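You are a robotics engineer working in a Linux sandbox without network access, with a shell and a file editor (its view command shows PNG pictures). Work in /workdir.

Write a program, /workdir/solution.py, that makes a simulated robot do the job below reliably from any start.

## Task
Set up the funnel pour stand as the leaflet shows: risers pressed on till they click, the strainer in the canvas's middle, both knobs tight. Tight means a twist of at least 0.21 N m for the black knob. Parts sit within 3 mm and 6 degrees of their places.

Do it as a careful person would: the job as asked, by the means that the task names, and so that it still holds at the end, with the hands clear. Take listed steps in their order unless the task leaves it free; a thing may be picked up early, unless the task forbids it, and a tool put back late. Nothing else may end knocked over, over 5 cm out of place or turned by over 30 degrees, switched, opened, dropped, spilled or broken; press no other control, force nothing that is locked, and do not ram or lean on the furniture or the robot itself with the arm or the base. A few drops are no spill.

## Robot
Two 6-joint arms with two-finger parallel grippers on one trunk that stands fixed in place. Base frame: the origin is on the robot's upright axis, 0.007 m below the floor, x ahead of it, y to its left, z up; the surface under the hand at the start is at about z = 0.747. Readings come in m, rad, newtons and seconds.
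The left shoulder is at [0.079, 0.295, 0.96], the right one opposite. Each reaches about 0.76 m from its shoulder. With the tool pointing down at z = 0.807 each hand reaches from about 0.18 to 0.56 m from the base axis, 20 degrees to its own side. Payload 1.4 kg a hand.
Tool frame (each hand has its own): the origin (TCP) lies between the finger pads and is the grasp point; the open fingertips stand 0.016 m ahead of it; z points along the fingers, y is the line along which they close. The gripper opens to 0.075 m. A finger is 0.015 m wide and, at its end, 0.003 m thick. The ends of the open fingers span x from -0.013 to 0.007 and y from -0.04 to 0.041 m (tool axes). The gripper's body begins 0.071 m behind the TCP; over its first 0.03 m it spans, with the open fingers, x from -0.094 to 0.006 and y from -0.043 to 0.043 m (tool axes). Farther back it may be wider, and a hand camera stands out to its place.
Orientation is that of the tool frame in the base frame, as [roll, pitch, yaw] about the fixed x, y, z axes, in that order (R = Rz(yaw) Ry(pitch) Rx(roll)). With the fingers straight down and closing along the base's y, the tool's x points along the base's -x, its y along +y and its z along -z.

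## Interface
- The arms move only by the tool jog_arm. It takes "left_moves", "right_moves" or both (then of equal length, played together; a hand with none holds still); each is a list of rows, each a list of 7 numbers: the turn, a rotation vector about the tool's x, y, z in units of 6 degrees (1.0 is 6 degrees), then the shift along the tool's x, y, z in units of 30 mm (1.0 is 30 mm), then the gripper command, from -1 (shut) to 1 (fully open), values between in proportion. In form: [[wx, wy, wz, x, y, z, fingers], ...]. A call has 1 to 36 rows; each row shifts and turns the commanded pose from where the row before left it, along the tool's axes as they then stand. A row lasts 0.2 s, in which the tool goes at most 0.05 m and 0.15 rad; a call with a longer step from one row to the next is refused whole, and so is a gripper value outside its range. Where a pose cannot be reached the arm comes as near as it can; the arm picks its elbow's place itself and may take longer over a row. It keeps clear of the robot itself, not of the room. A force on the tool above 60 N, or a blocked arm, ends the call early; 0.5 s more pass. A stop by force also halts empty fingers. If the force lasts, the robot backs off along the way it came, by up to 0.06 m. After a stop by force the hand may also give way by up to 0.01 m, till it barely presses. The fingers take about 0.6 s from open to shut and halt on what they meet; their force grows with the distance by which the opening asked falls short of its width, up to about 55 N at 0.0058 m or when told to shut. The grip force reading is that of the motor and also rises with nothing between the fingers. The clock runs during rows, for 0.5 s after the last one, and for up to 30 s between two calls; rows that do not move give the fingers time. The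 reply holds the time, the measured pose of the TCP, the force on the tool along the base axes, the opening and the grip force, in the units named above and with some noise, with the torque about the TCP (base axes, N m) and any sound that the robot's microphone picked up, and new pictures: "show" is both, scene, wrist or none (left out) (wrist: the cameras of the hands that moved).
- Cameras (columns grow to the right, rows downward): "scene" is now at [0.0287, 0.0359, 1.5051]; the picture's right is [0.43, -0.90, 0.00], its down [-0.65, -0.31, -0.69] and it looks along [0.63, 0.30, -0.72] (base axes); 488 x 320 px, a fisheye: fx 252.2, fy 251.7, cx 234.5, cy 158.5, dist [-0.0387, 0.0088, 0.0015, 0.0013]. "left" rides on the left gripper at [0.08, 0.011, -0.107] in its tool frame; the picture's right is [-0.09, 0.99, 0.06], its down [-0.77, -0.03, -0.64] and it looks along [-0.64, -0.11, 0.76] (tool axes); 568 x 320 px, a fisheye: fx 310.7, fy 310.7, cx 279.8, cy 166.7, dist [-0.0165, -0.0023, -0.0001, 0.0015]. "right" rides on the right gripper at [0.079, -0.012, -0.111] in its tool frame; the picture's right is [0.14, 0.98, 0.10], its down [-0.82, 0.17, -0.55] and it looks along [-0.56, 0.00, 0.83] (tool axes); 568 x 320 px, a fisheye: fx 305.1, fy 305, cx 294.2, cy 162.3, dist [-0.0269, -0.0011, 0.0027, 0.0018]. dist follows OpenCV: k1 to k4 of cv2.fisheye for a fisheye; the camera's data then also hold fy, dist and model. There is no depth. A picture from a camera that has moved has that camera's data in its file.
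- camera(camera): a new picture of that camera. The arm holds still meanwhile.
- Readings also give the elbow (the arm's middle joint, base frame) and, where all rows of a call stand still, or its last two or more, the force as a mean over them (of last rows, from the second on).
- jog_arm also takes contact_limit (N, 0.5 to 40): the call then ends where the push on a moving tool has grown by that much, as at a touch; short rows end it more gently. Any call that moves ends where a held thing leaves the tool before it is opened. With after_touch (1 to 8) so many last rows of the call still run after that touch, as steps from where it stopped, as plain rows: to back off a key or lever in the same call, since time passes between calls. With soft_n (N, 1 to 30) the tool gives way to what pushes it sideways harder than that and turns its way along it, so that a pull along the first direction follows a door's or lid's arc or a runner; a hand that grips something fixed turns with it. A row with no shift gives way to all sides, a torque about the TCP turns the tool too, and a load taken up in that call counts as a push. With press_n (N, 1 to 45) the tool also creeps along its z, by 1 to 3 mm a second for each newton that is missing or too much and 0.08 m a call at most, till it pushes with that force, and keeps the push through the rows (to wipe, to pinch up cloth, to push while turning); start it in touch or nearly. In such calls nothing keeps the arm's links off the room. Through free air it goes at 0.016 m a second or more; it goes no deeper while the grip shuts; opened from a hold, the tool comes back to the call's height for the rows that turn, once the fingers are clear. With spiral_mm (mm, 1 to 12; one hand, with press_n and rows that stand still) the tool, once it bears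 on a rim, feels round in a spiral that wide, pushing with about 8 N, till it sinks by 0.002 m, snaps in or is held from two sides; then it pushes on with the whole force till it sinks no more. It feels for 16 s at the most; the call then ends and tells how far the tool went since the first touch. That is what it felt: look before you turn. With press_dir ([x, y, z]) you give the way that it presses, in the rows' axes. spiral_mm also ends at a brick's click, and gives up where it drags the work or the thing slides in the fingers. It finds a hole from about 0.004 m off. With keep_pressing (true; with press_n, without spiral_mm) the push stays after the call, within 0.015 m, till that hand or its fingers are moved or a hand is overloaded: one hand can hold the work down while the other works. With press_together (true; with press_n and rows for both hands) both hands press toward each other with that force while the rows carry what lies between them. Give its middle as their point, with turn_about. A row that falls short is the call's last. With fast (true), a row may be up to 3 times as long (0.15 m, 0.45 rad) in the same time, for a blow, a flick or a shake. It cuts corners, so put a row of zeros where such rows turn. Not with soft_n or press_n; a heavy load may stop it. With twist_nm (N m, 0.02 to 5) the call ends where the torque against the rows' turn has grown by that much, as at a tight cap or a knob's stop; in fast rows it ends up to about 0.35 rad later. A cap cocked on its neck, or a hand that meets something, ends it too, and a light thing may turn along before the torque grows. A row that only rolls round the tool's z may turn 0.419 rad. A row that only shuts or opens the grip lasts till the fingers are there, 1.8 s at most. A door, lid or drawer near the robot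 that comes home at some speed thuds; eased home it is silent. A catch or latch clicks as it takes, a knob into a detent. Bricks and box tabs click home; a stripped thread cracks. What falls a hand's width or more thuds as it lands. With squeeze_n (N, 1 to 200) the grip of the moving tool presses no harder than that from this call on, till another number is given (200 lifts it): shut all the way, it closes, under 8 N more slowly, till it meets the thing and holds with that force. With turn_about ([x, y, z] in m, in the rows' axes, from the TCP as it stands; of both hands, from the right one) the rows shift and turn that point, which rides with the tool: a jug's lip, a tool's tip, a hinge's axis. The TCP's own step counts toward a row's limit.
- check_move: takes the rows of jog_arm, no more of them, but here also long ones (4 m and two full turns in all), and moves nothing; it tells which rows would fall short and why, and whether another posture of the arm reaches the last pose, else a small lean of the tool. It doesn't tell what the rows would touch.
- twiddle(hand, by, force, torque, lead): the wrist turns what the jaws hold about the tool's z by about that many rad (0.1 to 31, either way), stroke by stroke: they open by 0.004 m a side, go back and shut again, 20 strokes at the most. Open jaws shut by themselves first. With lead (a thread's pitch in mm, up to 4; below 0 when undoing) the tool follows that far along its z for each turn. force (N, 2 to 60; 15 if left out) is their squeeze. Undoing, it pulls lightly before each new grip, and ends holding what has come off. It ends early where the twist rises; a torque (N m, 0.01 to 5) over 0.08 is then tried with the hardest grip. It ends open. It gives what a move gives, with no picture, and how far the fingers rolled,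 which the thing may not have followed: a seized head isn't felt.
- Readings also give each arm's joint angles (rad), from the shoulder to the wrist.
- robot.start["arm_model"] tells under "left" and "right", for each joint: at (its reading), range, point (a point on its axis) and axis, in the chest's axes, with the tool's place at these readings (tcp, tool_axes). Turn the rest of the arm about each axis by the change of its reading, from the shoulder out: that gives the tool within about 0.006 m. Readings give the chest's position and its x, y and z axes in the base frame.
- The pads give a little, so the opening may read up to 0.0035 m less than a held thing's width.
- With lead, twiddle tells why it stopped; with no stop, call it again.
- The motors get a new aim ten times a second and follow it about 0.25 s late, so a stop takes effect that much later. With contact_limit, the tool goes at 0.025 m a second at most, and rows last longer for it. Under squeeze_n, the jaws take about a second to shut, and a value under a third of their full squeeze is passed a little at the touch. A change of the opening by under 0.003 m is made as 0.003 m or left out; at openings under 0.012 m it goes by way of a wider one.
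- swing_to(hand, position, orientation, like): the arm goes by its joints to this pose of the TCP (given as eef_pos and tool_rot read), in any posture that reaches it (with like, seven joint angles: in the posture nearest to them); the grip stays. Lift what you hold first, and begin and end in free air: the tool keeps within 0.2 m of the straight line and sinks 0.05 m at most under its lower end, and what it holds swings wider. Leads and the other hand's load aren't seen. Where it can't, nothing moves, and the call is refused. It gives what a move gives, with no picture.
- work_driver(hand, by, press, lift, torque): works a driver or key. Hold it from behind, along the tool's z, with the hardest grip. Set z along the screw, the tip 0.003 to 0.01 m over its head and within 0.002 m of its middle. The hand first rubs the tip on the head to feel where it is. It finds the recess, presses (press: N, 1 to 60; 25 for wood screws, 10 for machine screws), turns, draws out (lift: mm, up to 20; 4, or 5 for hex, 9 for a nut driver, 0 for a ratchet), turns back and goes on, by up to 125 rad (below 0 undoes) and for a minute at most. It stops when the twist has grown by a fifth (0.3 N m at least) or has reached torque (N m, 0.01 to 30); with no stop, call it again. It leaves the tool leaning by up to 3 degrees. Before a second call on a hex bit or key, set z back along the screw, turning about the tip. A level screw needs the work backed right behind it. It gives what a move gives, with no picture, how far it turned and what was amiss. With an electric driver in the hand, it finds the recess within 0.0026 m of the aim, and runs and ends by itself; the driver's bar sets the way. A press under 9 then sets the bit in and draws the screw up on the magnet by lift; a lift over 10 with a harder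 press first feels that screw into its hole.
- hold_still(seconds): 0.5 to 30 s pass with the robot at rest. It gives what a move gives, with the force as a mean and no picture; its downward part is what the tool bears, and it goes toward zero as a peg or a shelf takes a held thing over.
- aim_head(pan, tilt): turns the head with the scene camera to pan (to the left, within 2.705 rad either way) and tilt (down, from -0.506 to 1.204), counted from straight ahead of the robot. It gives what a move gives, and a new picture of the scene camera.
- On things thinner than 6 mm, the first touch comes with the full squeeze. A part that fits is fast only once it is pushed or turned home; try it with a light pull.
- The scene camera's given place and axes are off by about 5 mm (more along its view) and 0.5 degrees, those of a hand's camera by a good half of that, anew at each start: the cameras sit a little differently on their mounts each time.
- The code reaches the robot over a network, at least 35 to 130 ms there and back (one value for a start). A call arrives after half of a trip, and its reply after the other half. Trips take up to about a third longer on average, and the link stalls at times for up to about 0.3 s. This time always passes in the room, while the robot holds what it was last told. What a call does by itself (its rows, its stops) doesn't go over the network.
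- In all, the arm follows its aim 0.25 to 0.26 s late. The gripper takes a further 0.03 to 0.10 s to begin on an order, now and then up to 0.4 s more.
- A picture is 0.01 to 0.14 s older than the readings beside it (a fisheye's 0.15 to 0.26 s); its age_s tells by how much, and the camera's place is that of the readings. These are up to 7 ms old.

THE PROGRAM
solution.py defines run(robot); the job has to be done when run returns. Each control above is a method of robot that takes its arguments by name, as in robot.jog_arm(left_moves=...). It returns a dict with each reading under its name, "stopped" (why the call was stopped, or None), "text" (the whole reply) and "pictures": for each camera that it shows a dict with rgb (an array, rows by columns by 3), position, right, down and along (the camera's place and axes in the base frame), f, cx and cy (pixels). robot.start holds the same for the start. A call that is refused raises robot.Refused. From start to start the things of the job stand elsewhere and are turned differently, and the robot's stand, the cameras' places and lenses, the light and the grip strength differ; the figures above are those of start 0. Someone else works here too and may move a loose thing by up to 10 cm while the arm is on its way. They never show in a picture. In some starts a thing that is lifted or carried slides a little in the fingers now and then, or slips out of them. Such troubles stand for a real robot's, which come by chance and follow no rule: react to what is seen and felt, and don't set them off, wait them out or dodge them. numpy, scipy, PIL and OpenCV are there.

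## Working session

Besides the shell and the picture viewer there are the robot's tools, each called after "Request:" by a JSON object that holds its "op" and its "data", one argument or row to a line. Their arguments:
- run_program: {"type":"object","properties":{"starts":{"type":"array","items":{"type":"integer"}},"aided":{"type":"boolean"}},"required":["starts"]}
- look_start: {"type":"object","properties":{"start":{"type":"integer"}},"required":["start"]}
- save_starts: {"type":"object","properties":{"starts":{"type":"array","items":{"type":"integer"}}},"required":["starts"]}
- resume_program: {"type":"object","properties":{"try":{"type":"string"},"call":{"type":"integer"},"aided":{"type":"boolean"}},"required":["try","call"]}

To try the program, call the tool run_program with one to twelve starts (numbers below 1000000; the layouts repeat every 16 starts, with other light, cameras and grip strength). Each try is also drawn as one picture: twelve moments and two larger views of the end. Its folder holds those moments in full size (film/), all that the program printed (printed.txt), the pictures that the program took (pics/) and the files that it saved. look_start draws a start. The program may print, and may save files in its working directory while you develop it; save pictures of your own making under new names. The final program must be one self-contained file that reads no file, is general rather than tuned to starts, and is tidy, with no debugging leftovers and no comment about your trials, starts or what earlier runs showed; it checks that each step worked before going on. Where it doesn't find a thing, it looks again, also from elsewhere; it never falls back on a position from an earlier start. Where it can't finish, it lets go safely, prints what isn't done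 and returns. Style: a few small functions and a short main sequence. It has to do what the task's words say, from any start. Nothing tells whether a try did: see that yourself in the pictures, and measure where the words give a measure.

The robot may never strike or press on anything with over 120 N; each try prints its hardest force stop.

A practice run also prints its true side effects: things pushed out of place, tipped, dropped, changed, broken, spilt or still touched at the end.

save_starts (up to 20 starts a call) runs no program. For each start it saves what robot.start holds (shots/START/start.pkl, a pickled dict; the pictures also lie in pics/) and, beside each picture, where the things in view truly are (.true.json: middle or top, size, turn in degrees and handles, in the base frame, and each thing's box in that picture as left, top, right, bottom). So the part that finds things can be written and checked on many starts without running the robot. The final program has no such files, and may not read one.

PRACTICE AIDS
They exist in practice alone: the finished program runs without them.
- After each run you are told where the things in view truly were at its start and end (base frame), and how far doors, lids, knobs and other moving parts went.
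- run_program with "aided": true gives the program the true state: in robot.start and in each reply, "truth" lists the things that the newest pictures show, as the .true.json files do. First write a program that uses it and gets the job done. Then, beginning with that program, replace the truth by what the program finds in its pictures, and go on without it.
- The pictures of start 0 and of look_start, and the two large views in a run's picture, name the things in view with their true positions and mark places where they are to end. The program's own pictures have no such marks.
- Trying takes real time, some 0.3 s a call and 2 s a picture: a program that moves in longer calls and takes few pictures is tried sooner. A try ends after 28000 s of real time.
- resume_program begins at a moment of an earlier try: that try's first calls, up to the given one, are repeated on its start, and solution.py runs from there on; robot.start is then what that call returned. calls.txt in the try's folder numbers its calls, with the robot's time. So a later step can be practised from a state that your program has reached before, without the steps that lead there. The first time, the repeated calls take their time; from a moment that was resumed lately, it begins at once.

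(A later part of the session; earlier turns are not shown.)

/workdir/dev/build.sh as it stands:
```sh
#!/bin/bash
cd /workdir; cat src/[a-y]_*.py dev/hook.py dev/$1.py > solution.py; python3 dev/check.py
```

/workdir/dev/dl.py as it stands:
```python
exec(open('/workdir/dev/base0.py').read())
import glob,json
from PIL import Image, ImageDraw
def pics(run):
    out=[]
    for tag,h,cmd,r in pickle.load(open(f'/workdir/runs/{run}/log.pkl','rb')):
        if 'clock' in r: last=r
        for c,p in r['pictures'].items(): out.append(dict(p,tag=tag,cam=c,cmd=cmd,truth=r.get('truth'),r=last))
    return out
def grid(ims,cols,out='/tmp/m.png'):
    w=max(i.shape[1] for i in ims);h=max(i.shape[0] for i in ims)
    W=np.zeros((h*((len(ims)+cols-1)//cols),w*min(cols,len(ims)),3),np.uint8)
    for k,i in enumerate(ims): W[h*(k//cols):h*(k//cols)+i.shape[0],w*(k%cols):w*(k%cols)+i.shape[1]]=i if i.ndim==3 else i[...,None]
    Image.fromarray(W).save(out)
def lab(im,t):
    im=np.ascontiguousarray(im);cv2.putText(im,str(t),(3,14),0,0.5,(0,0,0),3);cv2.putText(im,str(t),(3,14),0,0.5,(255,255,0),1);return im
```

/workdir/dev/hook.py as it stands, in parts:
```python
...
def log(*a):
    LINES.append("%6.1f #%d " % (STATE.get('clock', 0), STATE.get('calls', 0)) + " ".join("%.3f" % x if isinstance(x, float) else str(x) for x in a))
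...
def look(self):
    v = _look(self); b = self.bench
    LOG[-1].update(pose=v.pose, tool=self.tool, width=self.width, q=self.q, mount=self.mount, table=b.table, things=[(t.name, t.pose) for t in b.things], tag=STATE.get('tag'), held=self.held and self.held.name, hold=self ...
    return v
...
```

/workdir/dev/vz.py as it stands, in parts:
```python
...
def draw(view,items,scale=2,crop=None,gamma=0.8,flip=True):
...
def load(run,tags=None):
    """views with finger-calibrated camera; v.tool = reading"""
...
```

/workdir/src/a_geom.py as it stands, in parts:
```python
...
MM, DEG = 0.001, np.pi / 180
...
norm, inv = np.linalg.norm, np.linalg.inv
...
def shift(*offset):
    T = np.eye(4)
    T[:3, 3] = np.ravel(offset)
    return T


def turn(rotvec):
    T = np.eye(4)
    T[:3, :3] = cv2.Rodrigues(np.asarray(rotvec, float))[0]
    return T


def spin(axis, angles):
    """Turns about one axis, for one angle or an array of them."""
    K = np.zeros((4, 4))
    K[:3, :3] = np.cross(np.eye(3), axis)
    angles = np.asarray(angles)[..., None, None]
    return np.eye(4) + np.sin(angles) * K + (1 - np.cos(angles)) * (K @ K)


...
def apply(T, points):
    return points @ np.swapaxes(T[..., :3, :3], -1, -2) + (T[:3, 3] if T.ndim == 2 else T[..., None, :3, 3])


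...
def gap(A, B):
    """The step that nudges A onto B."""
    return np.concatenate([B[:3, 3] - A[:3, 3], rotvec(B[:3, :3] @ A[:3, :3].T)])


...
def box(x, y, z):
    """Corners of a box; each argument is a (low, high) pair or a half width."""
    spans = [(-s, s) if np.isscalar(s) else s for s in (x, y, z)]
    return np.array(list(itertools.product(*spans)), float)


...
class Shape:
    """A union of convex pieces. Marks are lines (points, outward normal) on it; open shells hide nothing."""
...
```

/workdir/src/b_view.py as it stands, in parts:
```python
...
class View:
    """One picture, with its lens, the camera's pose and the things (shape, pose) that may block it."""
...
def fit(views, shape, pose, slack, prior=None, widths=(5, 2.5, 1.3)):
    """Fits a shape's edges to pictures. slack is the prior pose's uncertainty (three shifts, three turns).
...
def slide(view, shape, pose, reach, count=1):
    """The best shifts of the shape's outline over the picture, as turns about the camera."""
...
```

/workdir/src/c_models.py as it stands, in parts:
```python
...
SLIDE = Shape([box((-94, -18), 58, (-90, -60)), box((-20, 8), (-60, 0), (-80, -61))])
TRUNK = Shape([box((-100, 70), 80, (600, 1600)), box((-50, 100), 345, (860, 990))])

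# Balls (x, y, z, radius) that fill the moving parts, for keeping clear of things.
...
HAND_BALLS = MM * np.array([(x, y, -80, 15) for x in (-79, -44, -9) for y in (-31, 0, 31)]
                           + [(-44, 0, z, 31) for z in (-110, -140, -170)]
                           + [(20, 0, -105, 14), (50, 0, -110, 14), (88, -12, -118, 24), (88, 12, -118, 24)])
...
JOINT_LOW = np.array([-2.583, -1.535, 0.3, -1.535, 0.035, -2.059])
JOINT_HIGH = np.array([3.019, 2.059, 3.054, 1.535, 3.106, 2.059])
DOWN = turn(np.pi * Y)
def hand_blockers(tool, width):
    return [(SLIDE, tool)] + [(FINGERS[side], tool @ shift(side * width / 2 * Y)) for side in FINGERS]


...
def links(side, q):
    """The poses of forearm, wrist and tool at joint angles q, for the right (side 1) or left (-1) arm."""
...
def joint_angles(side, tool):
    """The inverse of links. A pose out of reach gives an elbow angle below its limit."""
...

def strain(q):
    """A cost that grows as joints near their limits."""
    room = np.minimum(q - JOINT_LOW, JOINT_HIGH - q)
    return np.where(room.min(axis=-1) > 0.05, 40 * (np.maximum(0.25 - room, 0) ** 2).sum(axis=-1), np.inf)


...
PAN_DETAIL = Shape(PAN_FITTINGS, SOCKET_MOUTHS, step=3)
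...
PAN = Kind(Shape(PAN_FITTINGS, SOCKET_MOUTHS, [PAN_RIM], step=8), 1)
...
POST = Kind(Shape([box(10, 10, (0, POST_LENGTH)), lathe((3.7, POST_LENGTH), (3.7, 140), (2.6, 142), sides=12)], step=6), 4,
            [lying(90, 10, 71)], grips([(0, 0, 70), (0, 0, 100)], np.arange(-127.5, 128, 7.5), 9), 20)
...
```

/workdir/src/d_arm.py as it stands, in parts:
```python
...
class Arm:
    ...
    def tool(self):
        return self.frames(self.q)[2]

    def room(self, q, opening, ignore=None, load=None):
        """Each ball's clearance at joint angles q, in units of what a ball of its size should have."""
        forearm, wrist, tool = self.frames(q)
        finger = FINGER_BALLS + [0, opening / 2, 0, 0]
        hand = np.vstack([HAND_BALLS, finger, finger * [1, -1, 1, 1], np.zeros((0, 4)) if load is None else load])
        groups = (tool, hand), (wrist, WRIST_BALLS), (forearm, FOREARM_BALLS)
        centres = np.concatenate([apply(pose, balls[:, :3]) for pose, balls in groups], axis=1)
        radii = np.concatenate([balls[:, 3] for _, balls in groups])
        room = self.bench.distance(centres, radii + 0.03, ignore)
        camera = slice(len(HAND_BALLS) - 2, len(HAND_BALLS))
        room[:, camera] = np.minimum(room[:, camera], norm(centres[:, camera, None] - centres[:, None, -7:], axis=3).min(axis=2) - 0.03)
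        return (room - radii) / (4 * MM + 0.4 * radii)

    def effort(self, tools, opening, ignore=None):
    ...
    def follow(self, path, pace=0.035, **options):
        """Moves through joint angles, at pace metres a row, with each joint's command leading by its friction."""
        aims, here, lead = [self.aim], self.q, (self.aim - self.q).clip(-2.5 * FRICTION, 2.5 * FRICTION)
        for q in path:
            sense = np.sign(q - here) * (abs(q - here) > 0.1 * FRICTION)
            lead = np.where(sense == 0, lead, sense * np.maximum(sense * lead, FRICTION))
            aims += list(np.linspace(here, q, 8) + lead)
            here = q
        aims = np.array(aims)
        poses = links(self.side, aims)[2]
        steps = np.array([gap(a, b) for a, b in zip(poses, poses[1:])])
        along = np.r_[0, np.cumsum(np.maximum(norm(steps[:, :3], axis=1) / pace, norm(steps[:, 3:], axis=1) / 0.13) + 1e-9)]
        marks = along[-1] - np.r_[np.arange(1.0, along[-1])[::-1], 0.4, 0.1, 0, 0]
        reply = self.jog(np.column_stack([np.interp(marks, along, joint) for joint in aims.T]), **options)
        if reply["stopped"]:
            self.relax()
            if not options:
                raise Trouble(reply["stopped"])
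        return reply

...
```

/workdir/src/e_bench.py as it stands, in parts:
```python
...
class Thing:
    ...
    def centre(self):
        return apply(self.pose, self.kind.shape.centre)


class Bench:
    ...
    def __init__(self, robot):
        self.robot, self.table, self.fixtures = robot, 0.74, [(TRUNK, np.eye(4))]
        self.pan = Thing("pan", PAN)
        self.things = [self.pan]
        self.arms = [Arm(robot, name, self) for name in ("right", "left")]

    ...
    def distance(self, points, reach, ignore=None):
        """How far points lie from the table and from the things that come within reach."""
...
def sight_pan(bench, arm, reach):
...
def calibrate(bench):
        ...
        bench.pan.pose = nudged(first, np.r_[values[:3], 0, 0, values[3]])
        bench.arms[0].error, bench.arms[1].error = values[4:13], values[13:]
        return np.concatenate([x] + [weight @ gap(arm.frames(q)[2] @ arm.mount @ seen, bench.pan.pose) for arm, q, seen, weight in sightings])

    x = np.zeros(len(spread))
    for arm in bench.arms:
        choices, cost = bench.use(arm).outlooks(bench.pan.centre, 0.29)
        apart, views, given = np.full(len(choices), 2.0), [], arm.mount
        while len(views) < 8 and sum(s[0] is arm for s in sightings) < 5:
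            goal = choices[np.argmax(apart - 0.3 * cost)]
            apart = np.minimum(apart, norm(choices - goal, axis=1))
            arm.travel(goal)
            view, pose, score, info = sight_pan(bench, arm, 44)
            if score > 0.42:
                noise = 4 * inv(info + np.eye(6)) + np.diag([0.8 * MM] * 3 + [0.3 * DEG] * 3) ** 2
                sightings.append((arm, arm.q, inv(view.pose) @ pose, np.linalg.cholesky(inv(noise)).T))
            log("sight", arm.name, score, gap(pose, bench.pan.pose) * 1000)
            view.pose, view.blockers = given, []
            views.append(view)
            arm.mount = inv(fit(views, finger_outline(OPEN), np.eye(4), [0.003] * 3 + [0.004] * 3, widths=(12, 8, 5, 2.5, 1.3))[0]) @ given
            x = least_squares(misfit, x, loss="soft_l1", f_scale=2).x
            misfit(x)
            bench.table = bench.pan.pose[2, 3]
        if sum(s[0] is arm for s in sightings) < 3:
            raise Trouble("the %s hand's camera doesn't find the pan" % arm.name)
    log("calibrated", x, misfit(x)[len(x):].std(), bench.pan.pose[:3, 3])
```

```bash
cd /workdir && cat > dev/selfc.py <<'E'
exec(open('/workdir/dev/vz.py').read())
D=pickle.load(open('runs/012_start3/chk.pkl','rb'))
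S=np.array([d[0] for d in D]);Q=np.array([d[1] for d in D]);bad=np.array(['no clear' in d[2] for d in D]);good=np.array(['every' in d[2] for d in D])
F=[np.array([links(1,q)[k] for s,q in zip(S,Q)]) for k in range(3)]
G=lambda *a:np.array(list(itertools.product(*a)))*MM
pts={'tool':(F[2],G((-90,-44,0,50,90,130),(0,),(-200,-160,-120,-80,-40,0))),'wrist':(F[1],G((-60,0),(0,),(0,74))),'fore':(F[0],G((-60,0),(0,),(0,120,200)))}
U=shift(.06,-.3,.96)@spin(Z,Q[:,0])@shift(.02*X)@spin(Y,Q[:,1])
ref={'base':(np.array([np.eye(4)]*len(Q)),G((-100,0,60),range(-400,101,100),range(660,1300,75))),'upper':(U,G((0,),(0,),(0,66,132,200,264))),'fore':(F[0],G((-60,-30,0),(0,),(0,60,120,180,245)))}
feat=[];names=[]
for a,(T,p) in pts.items():
  for b,(W,w) in ref.items():
    d=norm(apply(T,p)[:,:,None]-apply(W,w)[:,None],axis=-1);feat.append(d.reshape(len(Q),-1));names+=[(a,x*1e3,b,y*1e3) for x in p for y in w]
feat=np.hstack(feat);th=feat[good].min(0);left=bad.copy();print(left.sum())
for k in range(9):
    n=(feat[left]<th).sum(0);i=n.argmax();print(n[i],names[i],round(th[i],3));left&=~(feat[:,i]<th[i])
for q,d in zip(Q[left],np.array([d[2] for d in D])[left]): print(q.round(1),d[45:130])
E
python3 dev/selfc.py | head -30
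```

```text
142
77 ('tool', array([-44.,   0., -80.]), 'base', array([-100., -300.,  810.])) 0.347
38 ('tool', array([  0.,   0., -80.]), 'base', array([-100.,  100.,  660.])) 0.41
12 ('tool', array([  0.,   0., -80.]), 'base', array([   0., -100.,  735.])) 0.29
5 ('tool', array([  50.,    0., -120.]), 'base', array([   0., -400.,  660.])) 0.284
4 ('fore', array([  0.,   0., 120.]), 'base', array([-100.,  100.,  810.])) 0.329
3 ('tool', array([  90.,    0., -200.]), 'upper', array([  0.,   0., 132.])) 0.096
2 ('tool', array([ -90.,    0., -120.]), 'base', array([-100., -100.,  810.])) 0.314
1 ('tool', array([ -90.,    0., -160.]), 'base', array([   0., -300., 1110.])) 0.233
0 ('tool', array([ -90.,    0., -200.]), 'base', array([-100., -400.,  660.])) 0.305
```

```bash
cd /workdir && cat > /tmp/t.py <<'E'
exec(open('/workdir/dev/selfc.py').read().split('G=lambda')[0])
from scipy.optimize import minimize
def box_d(P,lo,hi):
    d=np.maximum(lo-P,P-hi);return norm(np.maximum(d,0),axis=-1)+np.minimum(d.max(-1),0)
def model(p):
    x1,y1,z1,cx,cz,cr,hx,hz,hr,wr,tr,fr=p/1000
    P=np.concatenate([apply(F[2],np.array([[cx,0,cz],[hx,0,hz],[-.044,0,-.166],[0,0,0]])),apply(F[0],np.array([[-.03,0,.245],[-.03,0,.12]]))],1)
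    return box_d(P,[-1,-y1,0],[x1,y1,z1])-[cr,hr,wr,tr,fr,fr]
m=bad|good
p0=np.array([150,350,950,88,-118,40,-44,-80,70,50,40,50.])
f=lambda p:(np.logaddexp(0,np.minimum(model(p).min(1)*np.where(bad,1,-1),.03)/.005))[m].sum()+(((p-p0)/100)**2).sum()
p=minimize(f,p0,method='Powell').x;print(p.round());M=model(p);d=M.min(1)
print('bad',np.sort(d[bad])[-22:]*1e3,'\ngood',np.sort(d[good])[:12]*1e3,np.bincount(M.argmin(1)[bad]))
ims=[]
def sc(a,b):
    im=np.full((500,400,3),255,np.uint8)
    for k in range(10): im[k*50]=200;im[:,k*50%400]=200
    for x,y,z in zip(a[m],b[m],bad[m]): cv2.circle(im,(int(x*1000),int(y*500)),2,(255,0,0) if z else (0,160,0),-1)
    ims.append(im)
c=apply(F[2],np.array([[-.02,0,-.08]]))[:,0]
sc(c[:,0],.35-c[:,1]);sc(c[:,0],(1.2-c[:,2])*2);grid(ims,2)
E
python3 /tmp/t.py
```

```text
[ 130.  371.  885.  111. -137.   25.  -35.  -89.  111.   52.   62.   63.]
bad [-11.9324 -10.7785 -10.288  -10.2681  -9.6549  -8.6046  -7.7007  -5.7488  -4.9749  -4.3124  -1.6594  -0.8266  -0.2492   0.2773   0.9705   1.5129   2.4168   2.9223   3.1798   6.6107   7.8722  36.6345] 
good [-19.3881 -18.724  -15.4696 -11.4796  -1.2954   0.2221   1.3322   2.6295   3.3347   4.6044   5.0595   5.7268] [27 91  7  5 12]
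```

View /tmp/m.png

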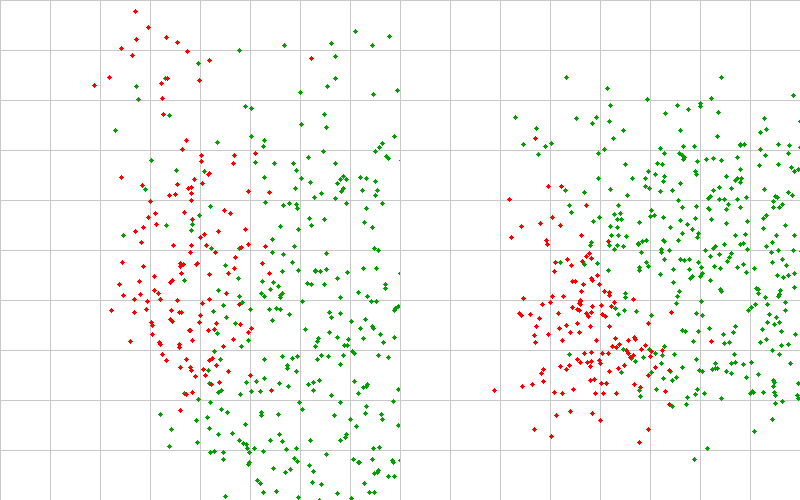

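```bash
cd /workdir && cat > /tmp/t.py <<'E'
exec(open('/workdir/dev/selfc.py').read().split('G=lambda')[0])
from scipy.optimize import minimize
def box_d(P,lo,hi):
    d=np.maximum(lo-P,P-hi);return norm(np.maximum(d,0),axis=-1)+np.minimum(d.max(-1),0)
def model(p):
    x1,y1,z1,cx,cz,cr,hx,hz,hr,wr,tr,fr,z0,tx,ty=p/1000
    P=np.concatenate([apply(F[2],np.array([[cx,0,cz],[hx,0,hz],[-.044,0,-.166],[0,0,0]])),apply(F[0],np.array([[-.03,0,.245],[-.03,0,.12]]))],1)
    return np.minimum(box_d(P,[-1,-y1,z0],[x1,y1,z1]),box_d(P,[-1,-ty,0],[tx,ty,2]))-[cr,hr,wr,tr,fr,fr]
m=bad|good
p0=np.array([130,371,885,100,-130,45,-35,-89,111,70,60,63.,800,60,100])
f=lambda p:(np.logaddexp(0,np.minimum(model(p).min(1)*np.where(bad,1,-1),.03)/.003))[m].sum()+(((p-p0)/100)**2).sum()
p=minimize(f,p0,method='Powell').x;p=minimize(f,p,method='BFGS',options=dict(eps=.05)).x;print(p.round());M=model(p);d=M.min(1)
print('bad',np.sort(d[bad])[-12:]*1e3,'\ngood',np.sort(d[good])[:12]*1e3,np.bincount(M.argmin(1)[bad]))
print(Q[bad][np.argsort(d[bad])[-3:]])
E
python3 /tmp/t.py
cat >> dev/vz.py <<'E'

def looks(run,tag=None):
    out=[]
    for e in pickle.load(open(f'/workdir/runs/{run}/log.pkl','rb')):
        if 'pose' in e and (tag is None or e['tag']==tag):
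            h=e['k']['camera'];v=View(e['r']['pictures'][h]);v.given=v.pose;v.pose=e['pose'];v.h=h;v.e=e;v.tag=e['tag'];v.i=e['i'];v.truth=e['r'].get('truth');v.blockers=hand_blockers(e['tool'],e['width']);out.append(v)
    return out
def true_pose(t, kind):
    return shift(t['centre']) @ spin(Z, (t['yaw'] + (180 if kind is POST else 0)) * DEG) @ spin(Y, t['tilt'] * DEG) @ shift(-kind.shape.centre[2] * Z)
E
cat > /tmp/t2.py <<'E'
exec(open('/workdir/dev/vz.py').read())
V=looks('011_start3');P=true_pose([t for t in V[0].truth if t['name']=='drip pan'][0],PAN);ims=[]
for v in V:
    s=SIDE[v.h];M=[w for w in V if w.h==v.h][-1].e['mount'];tool=links(s,v.e['q'])[2];v.pose=tool@M;v.blockers=hand_blockers(tool,.075)
    slack = [0.02] * 3 + [0.1] * 3
    r=max((fit([v], PAN.shape, m @ P, slack, widths=(8, 5, 2.5, 1.3)) for m in slide(v, PAN.shape, P, 44, 3)), key=lambda f: f[1])
    F,sc,I=fit([v],PAN_DETAIL,r[0],slack,widths=(3,2,1.3));true=P@inv(F)@tool
    print(v.h,v.e['q'].round(1),round(sc,2),(gap(tool,true)*1e3).round(0),'dq',((joint_angles(s,true)-v.e['q'])*1e3).round(0),(np.sqrt(np.diag(inv(I)))*1e3).round(1))
    ims.append(draw(v,[(PAN_DETAIL,F)],1))
grid(ims[1:],3)
E
python3 /tmp/t2.py
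```

```text
[ 119.  371.  863.   96. -138.   43.  -30.  -86.  123.   60.   76.   83.  784.  -15.   91.]
bad [-3.7707 -3.3542 -3.1337 -3.0168 -2.0121 -1.5094  0.5902  1.9908  6.6474  8.8562 10.0347 15.0959] 
good [-19.2652  -9.6345  -7.8199  -5.7872  -5.735   -1.5741   0.1096   2.2471   2.7981   4.0901   5.0241   5.3203] [21 91  4  6 15  5]
[[ 1.5245  0.947   0.9101 -0.1627  2.0528 -0.303 ]
 [ 0.3997  0.3218  2.424   1.4008  2.5421  0.2579]
 [ 0.0543 -0.3998  2.5757  1.1323  2.8212  1.1474]]
right [0.4 0.7 1.4 0.9 0.8 1.7] 0.62 [  9.  -9.  -6. -48. 109. -32.] dq [ -24.   82. -134.  165.    7.   10.] [ 0.2  0.2  0.8 10.3  8.5  2.1]
right [ 1.2  0.8  1.4  0.9  2.3 -1.8] 0.6 [ 13. -21.  -7. -53.  -4. -32.] dq [-38.   7.  27.   4.  25. -11.] [0.2 0.3 0.4 8.4 9.4 1.9]
right [0.6 0.9 1.  1.3 1.2 0.1] 0.55 [ -3.  -9.   1. -71.  74. -25.] dq [  -9.   85. -144.  153.   18.   18.] [ 0.2  0.5  0.9  8.9 12.3  3.8]
right [ 1.1  0.4  2.5 -0.5  2.2 -1.7] 0.58 [ 16. -17. -19. -51.  48. -26.] dq [-70.  41. -12.  25. -44. -23.] [ 0.2  0.4  0.6  5.3 10.   3.1]
right [ 0.4  0.4  2.5 -0.5  0.9  1.7] 0.58 [ 11.  -7. -14. -32. 110. -24.] dq [-33.  53. -79. 136. -18.   5.] [0.4 0.3 0.4 4.  9.  3.5]
left [0.3 0.7 1.4 1.2 1.1 1.3] 0.55 [ -5.   1.  -1.  34. -52.  22.] dq [ 14. -73.  98. -85.  44.  45.] [ 0.2  0.3  0.5  9.7 10.8  1.8]
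left [ 0.9  0.7  1.4  1.2  2.1 -1.4] 0.54 [ -9.  -5.   3.  12. -90.  22.] dq [ 46.  -7.  37. -27.  74.  88.] [ 0.4  0.4  1.1 14.  19.2  3.6]
left [ 0.8 -0.1  2.8 -0.3  2.  -1.7] 0.57 [ -4.   0.   6. -10. -14.  34.] dq [ 30. -22.  -6.  29.  48.  46.] [ 0.4  0.4  0.7  6.2 11.8  3.5]
left [ 0.5 -0.1  2.8 -0.3  1.5  0.1] 0.55 [ -1.  -0.   3.   1. -19.  31.] dq [ 24. -24.  16. -10.  45.  34.] [0.6 0.3 0.3 2.5 3.6 3.9]
left [ 1.   0.5  2.9 -1.2  2.3 -1.4] 0.53 [ -4.  -3.   2. -23.  -8.   6.] dq [ 23.  -0.   3. -10.  21.  26.] [0.6 0.6 0.6 4.  6.6 3.1]
```

```bash
cd /workdir && python3 - <<'E'
p='/workdir/src/c_models.py';s=open(p).read()
s=s.replace('''TRUNK = Shape([box((-100, 70), 80, (600, 1600)), box((-50, 100), 345, (860, 990))])
''','')
s=s.replace('''def strain(q):
    """A cost that grows as joints near their limits."""
    room = np.minimum(q - JOINT_LOW, JOINT_HIGH - q)
''','''def body_room(q):
    """How far the arm stays from the beam under the shoulders, beyond the distance that the robot insists on."""
    forearm, _, tool = links(1, q)
    balls = MM * np.array([(96, 0, -138, 45), (-30, 0, -86, 123), (-44, 0, -166, 62), (0, 0, 0, 76), (-30, 0, 245, 85), (-30, 0, 120, 88)])
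    centres = np.concatenate([apply(tool, balls[:4, :3]), apply(forearm, balls[4:, :3])], axis=-2)
    outside = np.maximum(abs(centres - 0.824 * Z) - [0.119, 0.371, 0.04], 0)
    return (norm(outside, axis=-1) - balls[:, 3]).min(axis=-1)


def strain(q):
    """A cost that grows as joints near their limits."""
    room = np.minimum(q - JOINT_LOW, JOINT_HIGH - q)
''')
open(p,'w').write(s)
p='/workdir/src/d_arm.py';s=open(p).read()
s=s.replace('''        room = self.bench.distance(centres, radii + 0.03, ignore)
        camera = slice(len(HAND_BALLS) - 2, len(HAND_BALLS))
        room[:, camera] = np.minimum(room[:, camera], norm(centres[:, camera, None] - centres[:, None, -7:], axis=3).min(axis=2) - 0.03)
        return (room - radii) / (4 * MM + 0.4 * radii)
''','''        room = (self.bench.distance(centres, radii + 0.03, ignore) - radii) / (4 * MM + 0.4 * radii)
        return np.column_stack([room, (body_room(q) - 0.01) / 0.02])
''')
s=s.replace("np.linspace(here, q, 8)","np.linspace(here, q, 2 + int(abs(q - here).max() / 0.05))")
open(p,'w').write(s)
p='/workdir/src/e_bench.py';s=open(p).read()
s=s.replace("[(TRUNK, np.eye(4))]","[]").replace(', loss="soft_l1", f_scale=2','').replace("len(views) < 8 and sum(s[0] is arm for s in sightings) < 5","len(views) < 14")
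s=s.replace('''            view, pose, score, info = sight_pan(bench, arm, 44)
''','''            view, pose, score, info = sight_pan(bench, arm, 44)
''')
open(p,'w').write(s)
p='/workdir/dev/hook.py';s=open(p).read()
s=s.replace("q=self.q, mount","q=self.q, aim=self.aim, mount")
open(p,'w').write(s)
E
dev/build.sh e7; python3 -c "
exec(open('/workdir/dev/vz.py').read())
q=joint_angles(1, shift(0.16, -0.54, 1.0) @ spin(Z, -1.1) @ DOWN);print(q,body_room(q))"
```

```text
ok 0.6s
[-1.165   0.1227  1.6157  1.4032  1.5708 -0.065 ] 0.14476684533688483
```

Request:
{"op": "run_program", "data": {
  "starts": [3,4,5,6,9,11],
  "aided": true
}}

```text
start 3: the program ran to its end; ended at 222 s after 97 calls; force stops 0; side effects: none; picture: runs/013_start3/film.png
truly, at the start (base frame, m): drip pan middle [0.42, 0.065, 0.758], turned -91.0 degrees; primed canvas middle [0.39, 0.366, 0.786], turned 74.0 degrees; pink strainer middle [0.333, -0.188, 0.753], turned 27.0 degrees; square post middle [0.276, 0.373, 0.751], turned 85.0 degrees; square post middle [0.326, 0.339, 0.751], turned 93.0 degrees; oak bridge middle [0.27, 0.049, 0.76], turned 90.0 degrees; purple funnel middle [0.353, -0.327, 0.774], turned 63.0 degrees; white funnel middle [0.393, -0.221, 0.755], turned 117.0 degrees; teal funnel middle [0.287, -0.41, 0.774], turned -154.0 degrees; yellow riser middle [0.264, -0.163, 0.756], turned 139.0 degrees; yellow riser middle [0.547, -0.182, 0.756], turned -159.0 degrees; yellow riser middle [0.264, -0.326, 0.756], turned -143.0 degrees; yellow riser middle [0.439, -0.393, 0.756], turned -80.0 degrees; black knob middle [0.238, -0.245, 0.749], turned 111.0 degrees; black knob middle [0.6, -0.343, 0.749], turned 137.0 degrees; wooden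 trestle middle [0.27, 0.049, 0.748], turned -90.0 degrees
truly, at the end (base frame, m): drip pan middle [0.42, 0.065, 0.758], turned -91.0 degrees; primed canvas middle [0.39, 0.366, 0.786], turned 74.0 degrees; pink strainer middle [0.333, -0.188, 0.753], turned 27.0 degrees; square post middle [0.276, 0.373, 0.751], turned 85.0 degrees; square post middle [0.326, 0.339, 0.751], turned 93.0 degrees; oak bridge middle [0.27, 0.049, 0.76], turned 90.0 degrees; purple funnel middle [0.353, -0.327, 0.774], turned 63.0 degrees; white funnel middle [0.393, -0.221, 0.755], turned 117.0 degrees; teal funnel middle [0.287, -0.41, 0.774], turned -154.0 degrees; yellow riser middle [0.264, -0.163, 0.756], turned 139.0 degrees; yellow riser middle [0.547, -0.182, 0.756], turned -159.0 degrees; yellow riser middle [0.264, -0.326, 0.756], turned -143.0 degrees; yellow riser middle [0.439, -0.393, 0.756], turned -80.0 degrees; black knob middle [0.238, -0.245, 0.749], turned 111.0 degrees; black knob middle [0.6, -0.343, 0.749], turned 137.0 degrees; white box lid flap middle [0.344, 0.86, 0.742], turned to 0.0 degrees (shut 90.0, open 0.0)
truly, parts that move: white box lid flap turns from 90 (shut) to 0 (open) degrees: 0 at the start, 0 to 0 on the way, 0 at the end
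pan err [ -6.92 -13.65   1.33   0.     0.   -40.01]

start 4: the program ran to its end; ended at 218 s after 94 calls; force stops 0; side effects: none; picture: runs/013_start4/film.png
truly, at the start (base frame, m): drip pan middle [0.543, -0.017, 0.75], turned 83.0 degrees; primed canvas middle [0.704, 0.252, 0.778], turned -161.0 degrees; pink strainer middle [0.307, -0.466, 0.746], turned -124.0 degrees; square post middle [0.363, 0.271, 0.743], turned 63.0 degrees; square post middle [0.486, 0.334, 0.743], turned 70.0 degrees; oak bridge middle [0.376, -0.089, 0.752], turned -78.0 degrees; purple funnel middle [0.624, -0.238, 0.766], turned -16.0 degrees; white funnel middle [0.467, -0.29, 0.766], turned 77.0 degrees; teal funnel middle [0.694, -0.446, 0.766], turned -32.0 degrees; yellow riser middle [0.34, -0.362, 0.748], turned -14.0 degrees; yellow riser middle [0.375, -0.471, 0.748], turned 127.0 degrees; yellow riser middle [0.649, -0.344, 0.748], turned -115.0 degrees; yellow riser middle [0.363, -0.271, 0.748], turned -116.0 degrees; black knob middle [0.457, -0.21, 0.741], turned 65.0 degrees; black knob middle [0.42, -0.352, 0.741], turned 145.0 degrees; wooden trestle middle [0.373, -0.072, 0.74], turned -85.0 degrees
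truly, at the end (base frame, m): drip pan middle [0.543, -0.017, 0.75], turned 83.0 degrees; primed canvas middle [0.704, 0.252, 0.778], turned -161.0 degrees; pink strainer middle [0.307, -0.466, 0.746], turned -124.0 degrees; square post middle [0.363, 0.271, 0.743], turned 63.0 degrees; square post middle [0.486, 0.334, 0.743], turned 70.0 degrees; oak bridge middle [0.376, -0.089, 0.752], turned -78.0 degrees; purple funnel middle [0.624, -0.238, 0.766], turned -16.0 degrees; white funnel middle [0.467, -0.29, 0.766], turned 77.0 degrees; teal funnel middle [0.694, -0.446, 0.766], turned -32.0 degrees; yellow riser middle [0.34, -0.362, 0.748], turned -14.0 degrees; yellow riser middle [0.375, -0.471, 0.748], turned 127.0 degrees; yellow riser middle [0.649, -0.344, 0.748], turned -115.0 degrees; yellow riser middle [0.363, -0.271, 0.748], turned -116.0 degrees; black knob middle [0.457, -0.21, 0.741], turned 65.0 degrees; black knob middle [0.42, -0.352, 0.741], turned 145.0 degrees
pan err [  3.37  -5.18  -5.68   0.     0.   -24.38]

start 5: the program ran to its end; ended at 221 s after 94 calls; force stops 0; side effects: none; picture: runs/013_start5/film.png
truly, at the start (base frame, m): drip pan middle [0.45, 0.048, 0.752], turned -83.0 degrees; primed canvas middle [0.511, 0.386, 0.78], turned 164.0 degrees; pink strainer middle [0.346, -0.363, 0.748], turned -39.0 degrees; square post middle [0.224, 0.36, 0.745], turned 76.0 degrees; square post middle [0.348, 0.323, 0.745], turned 47.0 degrees; oak bridge middle [0.276, 0.05, 0.754], turned 94.0 degrees; purple funnel middle [0.252, -0.397, 0.768], turned -138.0 degrees; white funnel middle [0.224, -0.216, 0.768], turned 18.0 degrees; teal funnel middle [0.581, -0.231, 0.768], turned 170.0 degrees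; yellow riser middle [0.332, -0.298, 0.75], turned 49.0 degrees; yellow riser middle [0.204, -0.013, 0.75], turned 64.0 degrees; yellow riser middle [0.203, -0.306, 0.75], turned -150.0 degrees; yellow riser middle [0.331, -0.167, 0.75], turned 153.0 degrees; black knob middle [0.257, -0.141, 0.743], turned -47.0 degrees; black knob middle [0.193, -0.105, 0.743], turned 54.0 degrees; wooden trestle middle [0.273, 0.068, 0.742], turned -91.0 degrees
truly, at the end (base frame, m): drip pan middle [0.45, 0.048, 0.752], turned -83.0 degrees; primed canvas middle [0.511, 0.386, 0.78], turned 164.0 degrees; pink strainer middle [0.346, -0.363, 0.748], turned -39.0 degrees; square post middle [0.224, 0.36, 0.745], turned 76.0 degrees; square post middle [0.348, 0.323, 0.745], turned 47.0 degrees; oak bridge middle [0.276, 0.05, 0.754], turned 94.0 degrees; purple funnel middle [0.252, -0.397, 0.768], turned -138.0 degrees; white funnel middle [0.224, -0.216, 0.768], turned 18.0 degrees; teal funnel middle [0.581, -0.231, 0.768], turned 170.0 degrees; yellow riser middle [0.332, -0.298, 0.75], turned 49.0 degrees; yellow riser middle [0.204, -0.013, 0.75], turned 64.0 degrees; yellow riser middle [0.203, -0.306, 0.75], turned -150.0 degrees; yellow riser middle [0.331, -0.167, 0.75], turned 153.0 degrees; black knob middle [0.257, -0.141, 0.743], turned -47.0 degrees; black knob middle [0.193, -0.105, 0.743], turned 54.0 degrees
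pan err [-1.42  3.98  2.6   0.    0.   -2.33]

start 6: the program ran to its end; ended at 221 s after 95 calls; force stops 0; side effects: none; picture: runs/013_start6/film.png
truly, at the start (base frame, m): drip pan middle [0.497, 0.251, 0.755], turned -73.0 degrees; primed canvas middle [0.429, 0.474, 0.783], turned 162.0 degrees; pink strainer middle [0.337, 0.159, 0.751], turned 151.0 degrees; square post middle [0.255, 0.431, 0.748], turned 124.0 degrees; square post middle [0.327, 0.46, 0.748], turned 106.0 degrees; oak bridge middle [0.242, 0.217, 0.757], turned 96.0 degrees; purple funnel middle [0.432, -0.133, 0.771], turned 145.0 degrees; white funnel middle [0.303, -0.143, 0.771], turned 90.0 degrees; teal funnel middle [0.319, 0.26, 0.771], turned -114.0 degrees; yellow riser middle [0.499, -0.251, 0.753], turned -39.0 degrees; yellow riser middle [0.269, 0.014, 0.753], turned -21.0 degrees; yellow riser middle [0.345, -0.058, 0.753], turned 179.0 degrees; yellow riser middle [0.645, -0.116, 0.753], turned 125.0 degrees; black knob middle [0.346, -0.214, 0.746], turned 57.0 degrees; black knob middle [0.627, -0.218, 0.746], turned 22.0 degrees; wooden trestle middle [0.23, 0.219, 0.745], turned -82.0 degrees
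truly, at the end (base frame, m): drip pan middle [0.497, 0.251, 0.755], turned -73.0 degrees; primed canvas middle [0.429, 0.474, 0.783], turned 162.0 degrees; pink strainer middle [0.337, 0.159, 0.751], turned 151.0 degrees; square post middle [0.255, 0.431, 0.748], turned 124.0 degrees; square post middle [0.327, 0.46, 0.748], turned 106.0 degrees; oak bridge middle [0.242, 0.217, 0.757], turned 96.0 degrees; purple funnel middle [0.432, -0.133, 0.771], turned 145.0 degrees; white funnel middle [0.303, -0.143, 0.771], turned 90.0 degrees; teal funnel middle [0.319, 0.26, 0.771], turned -114.0 degrees; yellow riser middle [0.499, -0.251, 0.753], turned -39.0 degrees; yellow riser middle [0.269, 0.014, 0.753], turned -21.0 degrees; yellow riser middle [0.345, -0.058, 0.753], turned 179.0 degrees; yellow riser middle [0.645, -0.116, 0.753], turned 125.0 degrees; black knob middle [0.346, -0.214, 0.746], turned 57.0 degrees; black knob middle [0.627, -0.218, 0.746], turned 22.0 degrees; wooden trestle middle [0.23, 0.219, 0.745], turned -82.0 degrees
pan err [ 5.26 -5.4  -0.03  0.    0.   -0.77]

start 9: the program ran to its end; ended at 214 s after 94 calls; force stops 0; side effects: none; picture: runs/013_start9/film.png
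truly, at the start (base frame, m): drip pan middle [0.556, 0.032, 0.762], turned -74.0 degrees; primed canvas middle [0.593, 0.34, 0.79], turned -156.0 degrees; pink strainer middle [0.401, -0.441, 0.758], turned -81.0 degrees; square post middle [0.463, 0.3, 0.755], turned 87.0 degrees; square post middle [0.395, 0.299, 0.755], turned 106.0 degrees; oak bridge middle [0.347, 0.065, 0.764], turned 103.0 degrees; purple funnel middle [0.358, -0.301, 0.778], turned -23.0 degrees; white funnel middle [0.509, -0.437, 0.778], turned 74.0 degrees; teal funnel middle [0.362, -0.221, 0.778], turned -125.0 degrees; yellow riser middle [0.35, -0.408, 0.76], turned -69.0 degrees; yellow riser middle [0.675, -0.198, 0.76], turned -55.0 degrees; yellow riser middle [0.512, -0.226, 0.76], turned -175.0 degrees; yellow riser middle [0.434, -0.305, 0.76], turned -136.0 degrees; black knob middle [0.682, -0.4, 0.753], turned 32.0 degrees; black knob middle [0.392, -0.132, 0.753], turned -111.0 degrees; wooden trestle middle [0.368, 0.067, 0.752], turned -65.0 degrees
truly, at the end (base frame, m): drip pan middle [0.556, 0.032, 0.762], turned -74.0 degrees; primed canvas middle [0.593, 0.34, 0.79], turned -156.0 degrees; pink strainer middle [0.401, -0.441, 0.758], turned -81.0 degrees; square post middle [0.463, 0.3, 0.755], turned 87.0 degrees; square post middle [0.395, 0.299, 0.755], turned 106.0 degrees; oak bridge middle [0.347, 0.065, 0.764], turned 103.0 degrees; purple funnel middle [0.362, -0.361, 0.761], turned -7.0 degrees; white funnel middle [0.509, -0.437, 0.778], turned 74.0 degrees; teal funnel middle [0.362, -0.221, 0.778], turned -125.0 degrees; yellow riser middle [0.35, -0.408, 0.76], turned -69.0 degrees; yellow riser middle [0.675, -0.198, 0.76], turned -55.0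 degrees; yellow riser middle [0.512, -0.226, 0.76], turned -175.0 degrees; yellow riser middle [0.434, -0.305, 0.76], turned -136.0 degrees; black knob middle [0.682, -0.4, 0.753], turned 32.0 degrees; black knob middle [0.392, -0.132, 0.753], turned -111.0 degrees; white box lid flap middle [0.359, 0.829, 0.746], turned to 0.0 degrees (shut 90.0, open 0.0)
truly, parts that move: white box lid flap turns from 90 (shut) to 0 (open) degrees: 0 at the start, 0 to 0 on the way, 0 at the end
pan err [-1.28  3.15  1.16  0.    0.    0.93]

start 11: the program ran to its end; ended at 228 s after 95 calls; force stops 0; side effects: none; picture: runs/013_start11/film.png
truly, at the start (base frame, m): drip pan middle [0.4, 0.108, 0.748], turned -87.0 degrees; primed canvas middle [0.421, 0.383, 0.776], turned -73.0 degrees; pink strainer middle [0.608, -0.076, 0.744], turned 9.0 degrees; square post middle [0.271, 0.455, 0.741], turned 95.0 degrees; square post middle [0.339, 0.372, 0.741], turned 67.0 degrees; oak bridge middle [0.249, 0.152, 0.75], turned 96.0 degrees; purple funnel middle [0.684, -0.239, 0.764], turned 61.0 degrees; white funnel middle [0.597, -0.271, 0.764], turned 69.0 degrees; teal funnel middle [0.391, -0.309, 0.764], turned 156.0 degrees; yellow riser middle [0.227, -0.249, 0.746], turned 167.0 degrees; yellow riser middle [0.354, -0.215, 0.746], turned -54.0 degrees; yellow riser middle [0.3, -0.267, 0.746], turned -93.0 degrees; yellow riser middle [0.578, -0.141, 0.746], turned 125.0 degrees; black knob middle [0.375, -0.124, 0.739], turned 169.0 degrees; black knob middle [0.265, -0.145, 0.739], turned -38.0 degrees; funnel stand middle [0.466, -0.174, 0.749], turned -117.0 degrees
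truly, at the end (base frame, m): drip pan middle [0.4, 0.108, 0.748], turned -87.0 degrees; primed canvas middle [0.421, 0.383, 0.776], turned -73.0 degrees; pink strainer middle [0.608, -0.076, 0.744], turned 9.0 degrees; square post middle [0.271, 0.455, 0.741], turned 95.0 degrees; square post middle [0.339, 0.372, 0.741], turned 67.0 degrees; oak bridge middle [0.249, 0.152, 0.75], turned 96.0 degrees; purple funnel middle [0.684, -0.239, 0.764], turned 61.0 degrees; white funnel middle [0.597, -0.271, 0.764], turned 69.0 degrees; teal funnel middle [0.391, -0.309, 0.764], turned 156.0 degrees; yellow riser middle [0.227, -0.249, 0.746], turned 167.0 degrees; yellow riser middle [0.354, -0.215, 0.746], turned -54.0 degrees; yellow riser middle [0.3, -0.267, 0.746], turned -93.0 degrees; yellow riser middle [0.578, -0.141, 0.746], turned 125.0 degrees; black knob middle [0.375, -0.124, 0.739], turned 169.0 degrees; black knob middle [0.265, -0.145, 0.739], turned -38.0 degrees
pan err [ 7.25  0.48 -1.33  0.    0.    3.43]
```

```bash
cd /workdir && grep -h ">" runs/013_*/log.txt | cut -c1-200 | head -5; grep -h " err " runs/013_start4/log.txt | cut -c1-200 | head -8; cat > dev/armdata2.py <<'E'
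exec(open('/workdir/dev/vz.py').read())
out=[]
for run in (3,4,5,6,9,11):
  V=looks(f'013_start{run}','calib');P=true_pose([t for t in V[0].truth if t['name']=='drip pan'][0],PAN)
  for v in V:
    s=SIDE[v.h];M=[w for w in V if w.h==v.h][-1].e['mount'];tool=links(s,v.e['q'])[2];v.pose=tool@M;v.blockers=hand_blockers(tool,.075)
    slack = [0.02] * 3 + [0.1] * 3
    r=max((fit([v], PAN.shape, m @ P, slack, widths=(8, 5, 2.5, 1.3)) for m in slide(v, PAN.shape, P, 44, 3)), key=lambda f: f[1])
    F,sc,I=fit([v],PAN_DETAIL,r[0],slack,widths=(3,2,1.3))
    out.append(dict(run=run,s=s,q=v.e['q'],aim=v.e['aim'],rel=inv(tool)@F,I=I,sc=sc,P=P,rel0=inv(tool)@r[0],I0=r[2],sc0=r[1]))
pickle.dump(out,open('dev/armdata2.pkl','wb'))
E
time python3 dev/armdata2.py
cat > dev/armfit2.py <<'E'
exec(open('/workdir/dev/vz.py').read())
np.set_printoptions(precision=1)
A=[d for d in pickle.load(open('dev/armdata2.pkl','rb')) if d['sc']>.45];print(len(A))
def grav(q):
    def U(q):
        f,w,t=links(1,q);return 9.81*(0.9*f[2,3]+0.9*w[2,3]+0.9*apply(t,np.array([-.03,0,-.11]))[2])
    return np.array([(U(q)-U(q+1e-5*e))/1e-5 for e in np.eye(6)])
for d in A: d['g']=grav(d['q']);d['sg']=np.sign(d['aim']-d['q'])
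blocks=dict(off=[.04]*6,base=[.01]*3,baser=[.02]*2,toolr=[.02]*2,toolp=[.005]*3,sag=[.003,.003,.01,.01,.01],back=[.005]*6,gain=[.01]*6)
def run(D,use,key=''):
    sp=np.concatenate([blocks[k] for k in use])
    W=[np.linalg.cholesky(inv(inv(d['I'+key])+np.diag([.5e-3]*3+[.002]*3)**2)).T for d in D];q=np.array([d['q'] for d in D]);g=np.array([d['g'] for d in D]);sg=np.array([d['sg'] for d in D]);rel=np.array([d['rel'+key] for d in D])
    def res(x):
        p={k:np.zeros(len(v)) for k,v in blocks.items()};p.update(zip(use,np.split(x*sp,np.cumsum([len(blocks[k]) for k in use])[:-1])))
        T=shift(p['base'])@shift(.4,0,.75)@turn(np.r_[p['baser'],0])@shift(-.4,0,-.75)@links(D[0]['s'],q+p['off']+np.r_[0,p['sag']]*g+p['back']*sg+p['gain']*(q-q.mean(0)))[2]@turn(np.r_[p['toolr'],0])@shift(p['toolp'])@rel
        return np.array([gap(t,D[0]['P']) for t in T])
    r=least_squares(lambda x:np.r_[x,np.einsum('ijk,ik->ij',W,res(x)).ravel()],np.zeros(len(sp)),loss='soft_l1',f_scale=3)
    return r.cost,res(r.x),r.x*sp
G=[[d for d in A if d['run']==r and d['s']==s] for r in (3,4,5,6,9,11) for s in (1,-1)]
if __name__=='__main__':
  for use in (['off'],['off','base'],['off','base','baser'],['off','base','toolr'],['off','base','toolr','toolp'],['off','base','sag'],['off','base','back'],['off','base','gain'],['off','base','sag','back','toolr','toolp']):
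    R=[run(D,use) for D in G];print(use,round(sum(r[0] for r in R)),np.vstack([r[1] for r in R]).std(0)*1e3,np.median(abs(np.vstack([r[1] for r in R])),0)*1.5e3)
  for r in R: print(round(r[0]),r[2]*1e3)
E
time python3 dev/armfit2.py
```

```text
 170.6 #65 primed canvas 0.384 err [-0.2  -0.97 -8.12 -0.78 18.73 -2.94] lag [ -7.91 -38.32  24.1  -26.    24.18 -18.45]
 173.8 #67 square post 0.125 err [-2.15  4.15  3.05  1.11  1.23 -2.6 ] lag [ 10.12 -19.13   7.13  14.76 -12.91  20.36]
 176.4 #69 square post 0.089 err [-1.73 -1.76  0.22 -5.51 10.38 -2.22] lag [-5.77 20.35 -9.33  3.17 17.73 -9.44]
 185.2 #72 yellow riser 0.145 err [-2.23 -3.69 -0.63 -2.82  8.07  3.39] lag [ 10.23  10.8    3.73 -27.53 -20.65  22.12]
 187.2 #74 pink strainer 0.044 err [ 3.22 -1.78 -2.49 -1.92 -8.56  3.93] lag [ -6.23 -32.97  23.15 -20.3   15.26  -7.12]
 190.8 #76 teal funnel 0.431 err [  3.    -4.29   2.51 -19.48 -11.9   -1.74] lag [  5.04  11.77  14.08 -22.17 -21.74  16.14]
 194.2 #78 yellow riser 0.159 err [-0.39  1.56 -1.59 11.07  8.65 -1.24] lag [ -4.16 -31.15  17.04   9.13  15.47 -10.29]
 196.2 #80 black knob 0.054 err [ -1.76  -3.31  -1.17 -11.06   4.76   4.12] lag [  8.08  18.73  -9.13 -17.51 -23.97  16.44]
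168
['off'] 2230 [ 2.4  2.3  1.7  8.2 11.9  6.5] [1.6 1.8 1.6 8.8 9.9 5.8]
['off', 'base'] 1259 [1.9 1.6 1.1 6.7 9.3 5.7] [1.1 1.1 1.  6.9 7.3 6. ]
['off', 'base', 'baser'] 1048 [1.8 1.6 1.  6.1 8.5 5.2] [1.  1.1 0.8 5.5 6.7 5.1]
['off', 'base', 'toolr'] 1187 [1.8 1.6 1.  6.9 9.3 5.8] [0.9 1.1 1.  5.9 6.8 6.1]
['off', 'base', 'toolr', 'toolp'] 1073 [1.6 1.4 1.  6.6 9.5 5.3] [0.9 1.  0.9 5.7 7.  5.3]
['off', 'base', 'sag'] 1104 [1.7 1.5 1.  6.4 8.9 5.6] [0.9 1.  0.9 6.1 7.6 5.8]
['off', 'base', 'back'] 695 [1.6 1.2 0.8 6.3 8.7 3.6] [0.8 0.7 0.7 5.9 7.  2.9]
['off', 'base', 'gain'] 1025 [1.6 1.5 0.9 6.5 8.7 4.9] [1.  1.1 0.9 5.8 7.1 4.6]
['off', 'base', 'sag', 'back', 'toolr', 'toolp'] 526 [1.4 1.  0.7 5.9 8.4 3.3] [0.5 0.5 0.5 4.7 6.5 2.4]
217 [ 8.2  6.7 -4.7 84.8  7.1 45.5 21.5 -4.4 -2.2 -0.7  2.2  3.2 -7.8  0.3 -6.  -3.4 -2.7 -0.8 -4.5 -1.5  0.3  2.2 -0.7  0.1  1.2]
25 [ -4.2  -5.6  -6.9 -13.2  26.2  22.9  -5.9  -2.8   0.5   0.6   0.9  10.9   3.7  -5.2  -3.8  -0.4  -0.4  -1.   -2.5  -1.2  -4.    1.9  -0.1  -0.2  -0.7]
12 [ 6.9 -0.9 -4.  14.9  0.2 58.5  5.2 -5.6  0.9  0.8  0.5  2.7  5.1  1.  -3.4 -1.4  0.3  0.6 -1.4 -2.1  3.7 -0.5  0.3 -0.2 -1.6]
67 [ -0.5  19.5  13.4 -55.8  26.5  43.5 -13.5  -1.2  14.2  -0.4  -1.3   0.2  14.4   0.6  -3.1  -0.3  -0.6  -2.1  -3.1  -1.4  -2.1  -1.7   0.3  -0.7   4.3]
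20 [ -8.3   4.8   1.3  -3.6 -19.5  18.2  -0.   -3.   -0.1  -0.1   1.2   4.2  -0.3  -2.8  -3.4  -1.4  -0.6  -1.9  -3.   -3.    3.3  -0.9   0.2  -0.1  -1.4]
28 [ -24.8    2.9    3.9    5.6  -30.2 -117.2    0.6   -6.8   -0.3   -0.2    0.6    6.4    1.6   -5.4   -3.3   -0.7   -0.7   -2.2   -2.3   -3.4   -2.2    2.    -0.3   -0.3   -1.3]
37 [ -9.9  -0.6   7.8  -1.4   8.9 -82.3  -5.7   6.1   0.    0.4  -0.2   2.3  12.8  -0.2  -2.1  -0.7   0.5  -1.    1.3  -2.7   3.5   1.6  -0.    0.3   0.2]
16 [-11.3   0.2   6.3 -37.8 -23.6  16.1  -7.3   0.2   3.   -0.1   0.3  10.3   5.1  -2.7  -3.4  -1.3  -1.2  -1.6  -1.3  -4.1  -5.    1.8   0.1   0.    0. ]
40 [ -8.6 -13.8   6.4  -5.2 -10.1  27.3  -1.4  -2.3  -0.6   1.1  -0.2  15.1  10.2  -2.9  -1.8  -1.8  -0.7  -1.2   0.2  -3.    5.4   1.9   0.1   0.2   1.7]
15 [-16.5 -18.3   1.8  22.6 -14.8  26.4   2.5  -3.4  -4.7   1.5   0.   10.1   0.8  -3.7  -3.4  -2.1  -0.9  -1.1  -2.1  -1.   -1.5  -1.2   0.3  -0.   -1.9]
26 [  1.2 -19.4   0.8 -29.4  25.8 -11.9  -9.1   3.6  -3.7   1.7   0.2  10.    6.   -6.1  -4.   -1.5  -0.7  -0.5  -2.6  -1.    4.6   2.9   0.    0.3  -2.6]
21 [-17.5  -9.8  10.5 -35.4 -18.   23.2  -7.7  -1.4   0.9   0.5   0.3   7.7  -0.5  -0.   -3.4  -0.4  -0.1  -0.2  -2.4  -2.1  -2.7   1.1  -0.   -0.1  -1.1]
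real	0m13.293s
user	0m13.169s
sys	0m0.316s

real	0m7.818s
user	0m7.967s
sys	0m0.040s
```

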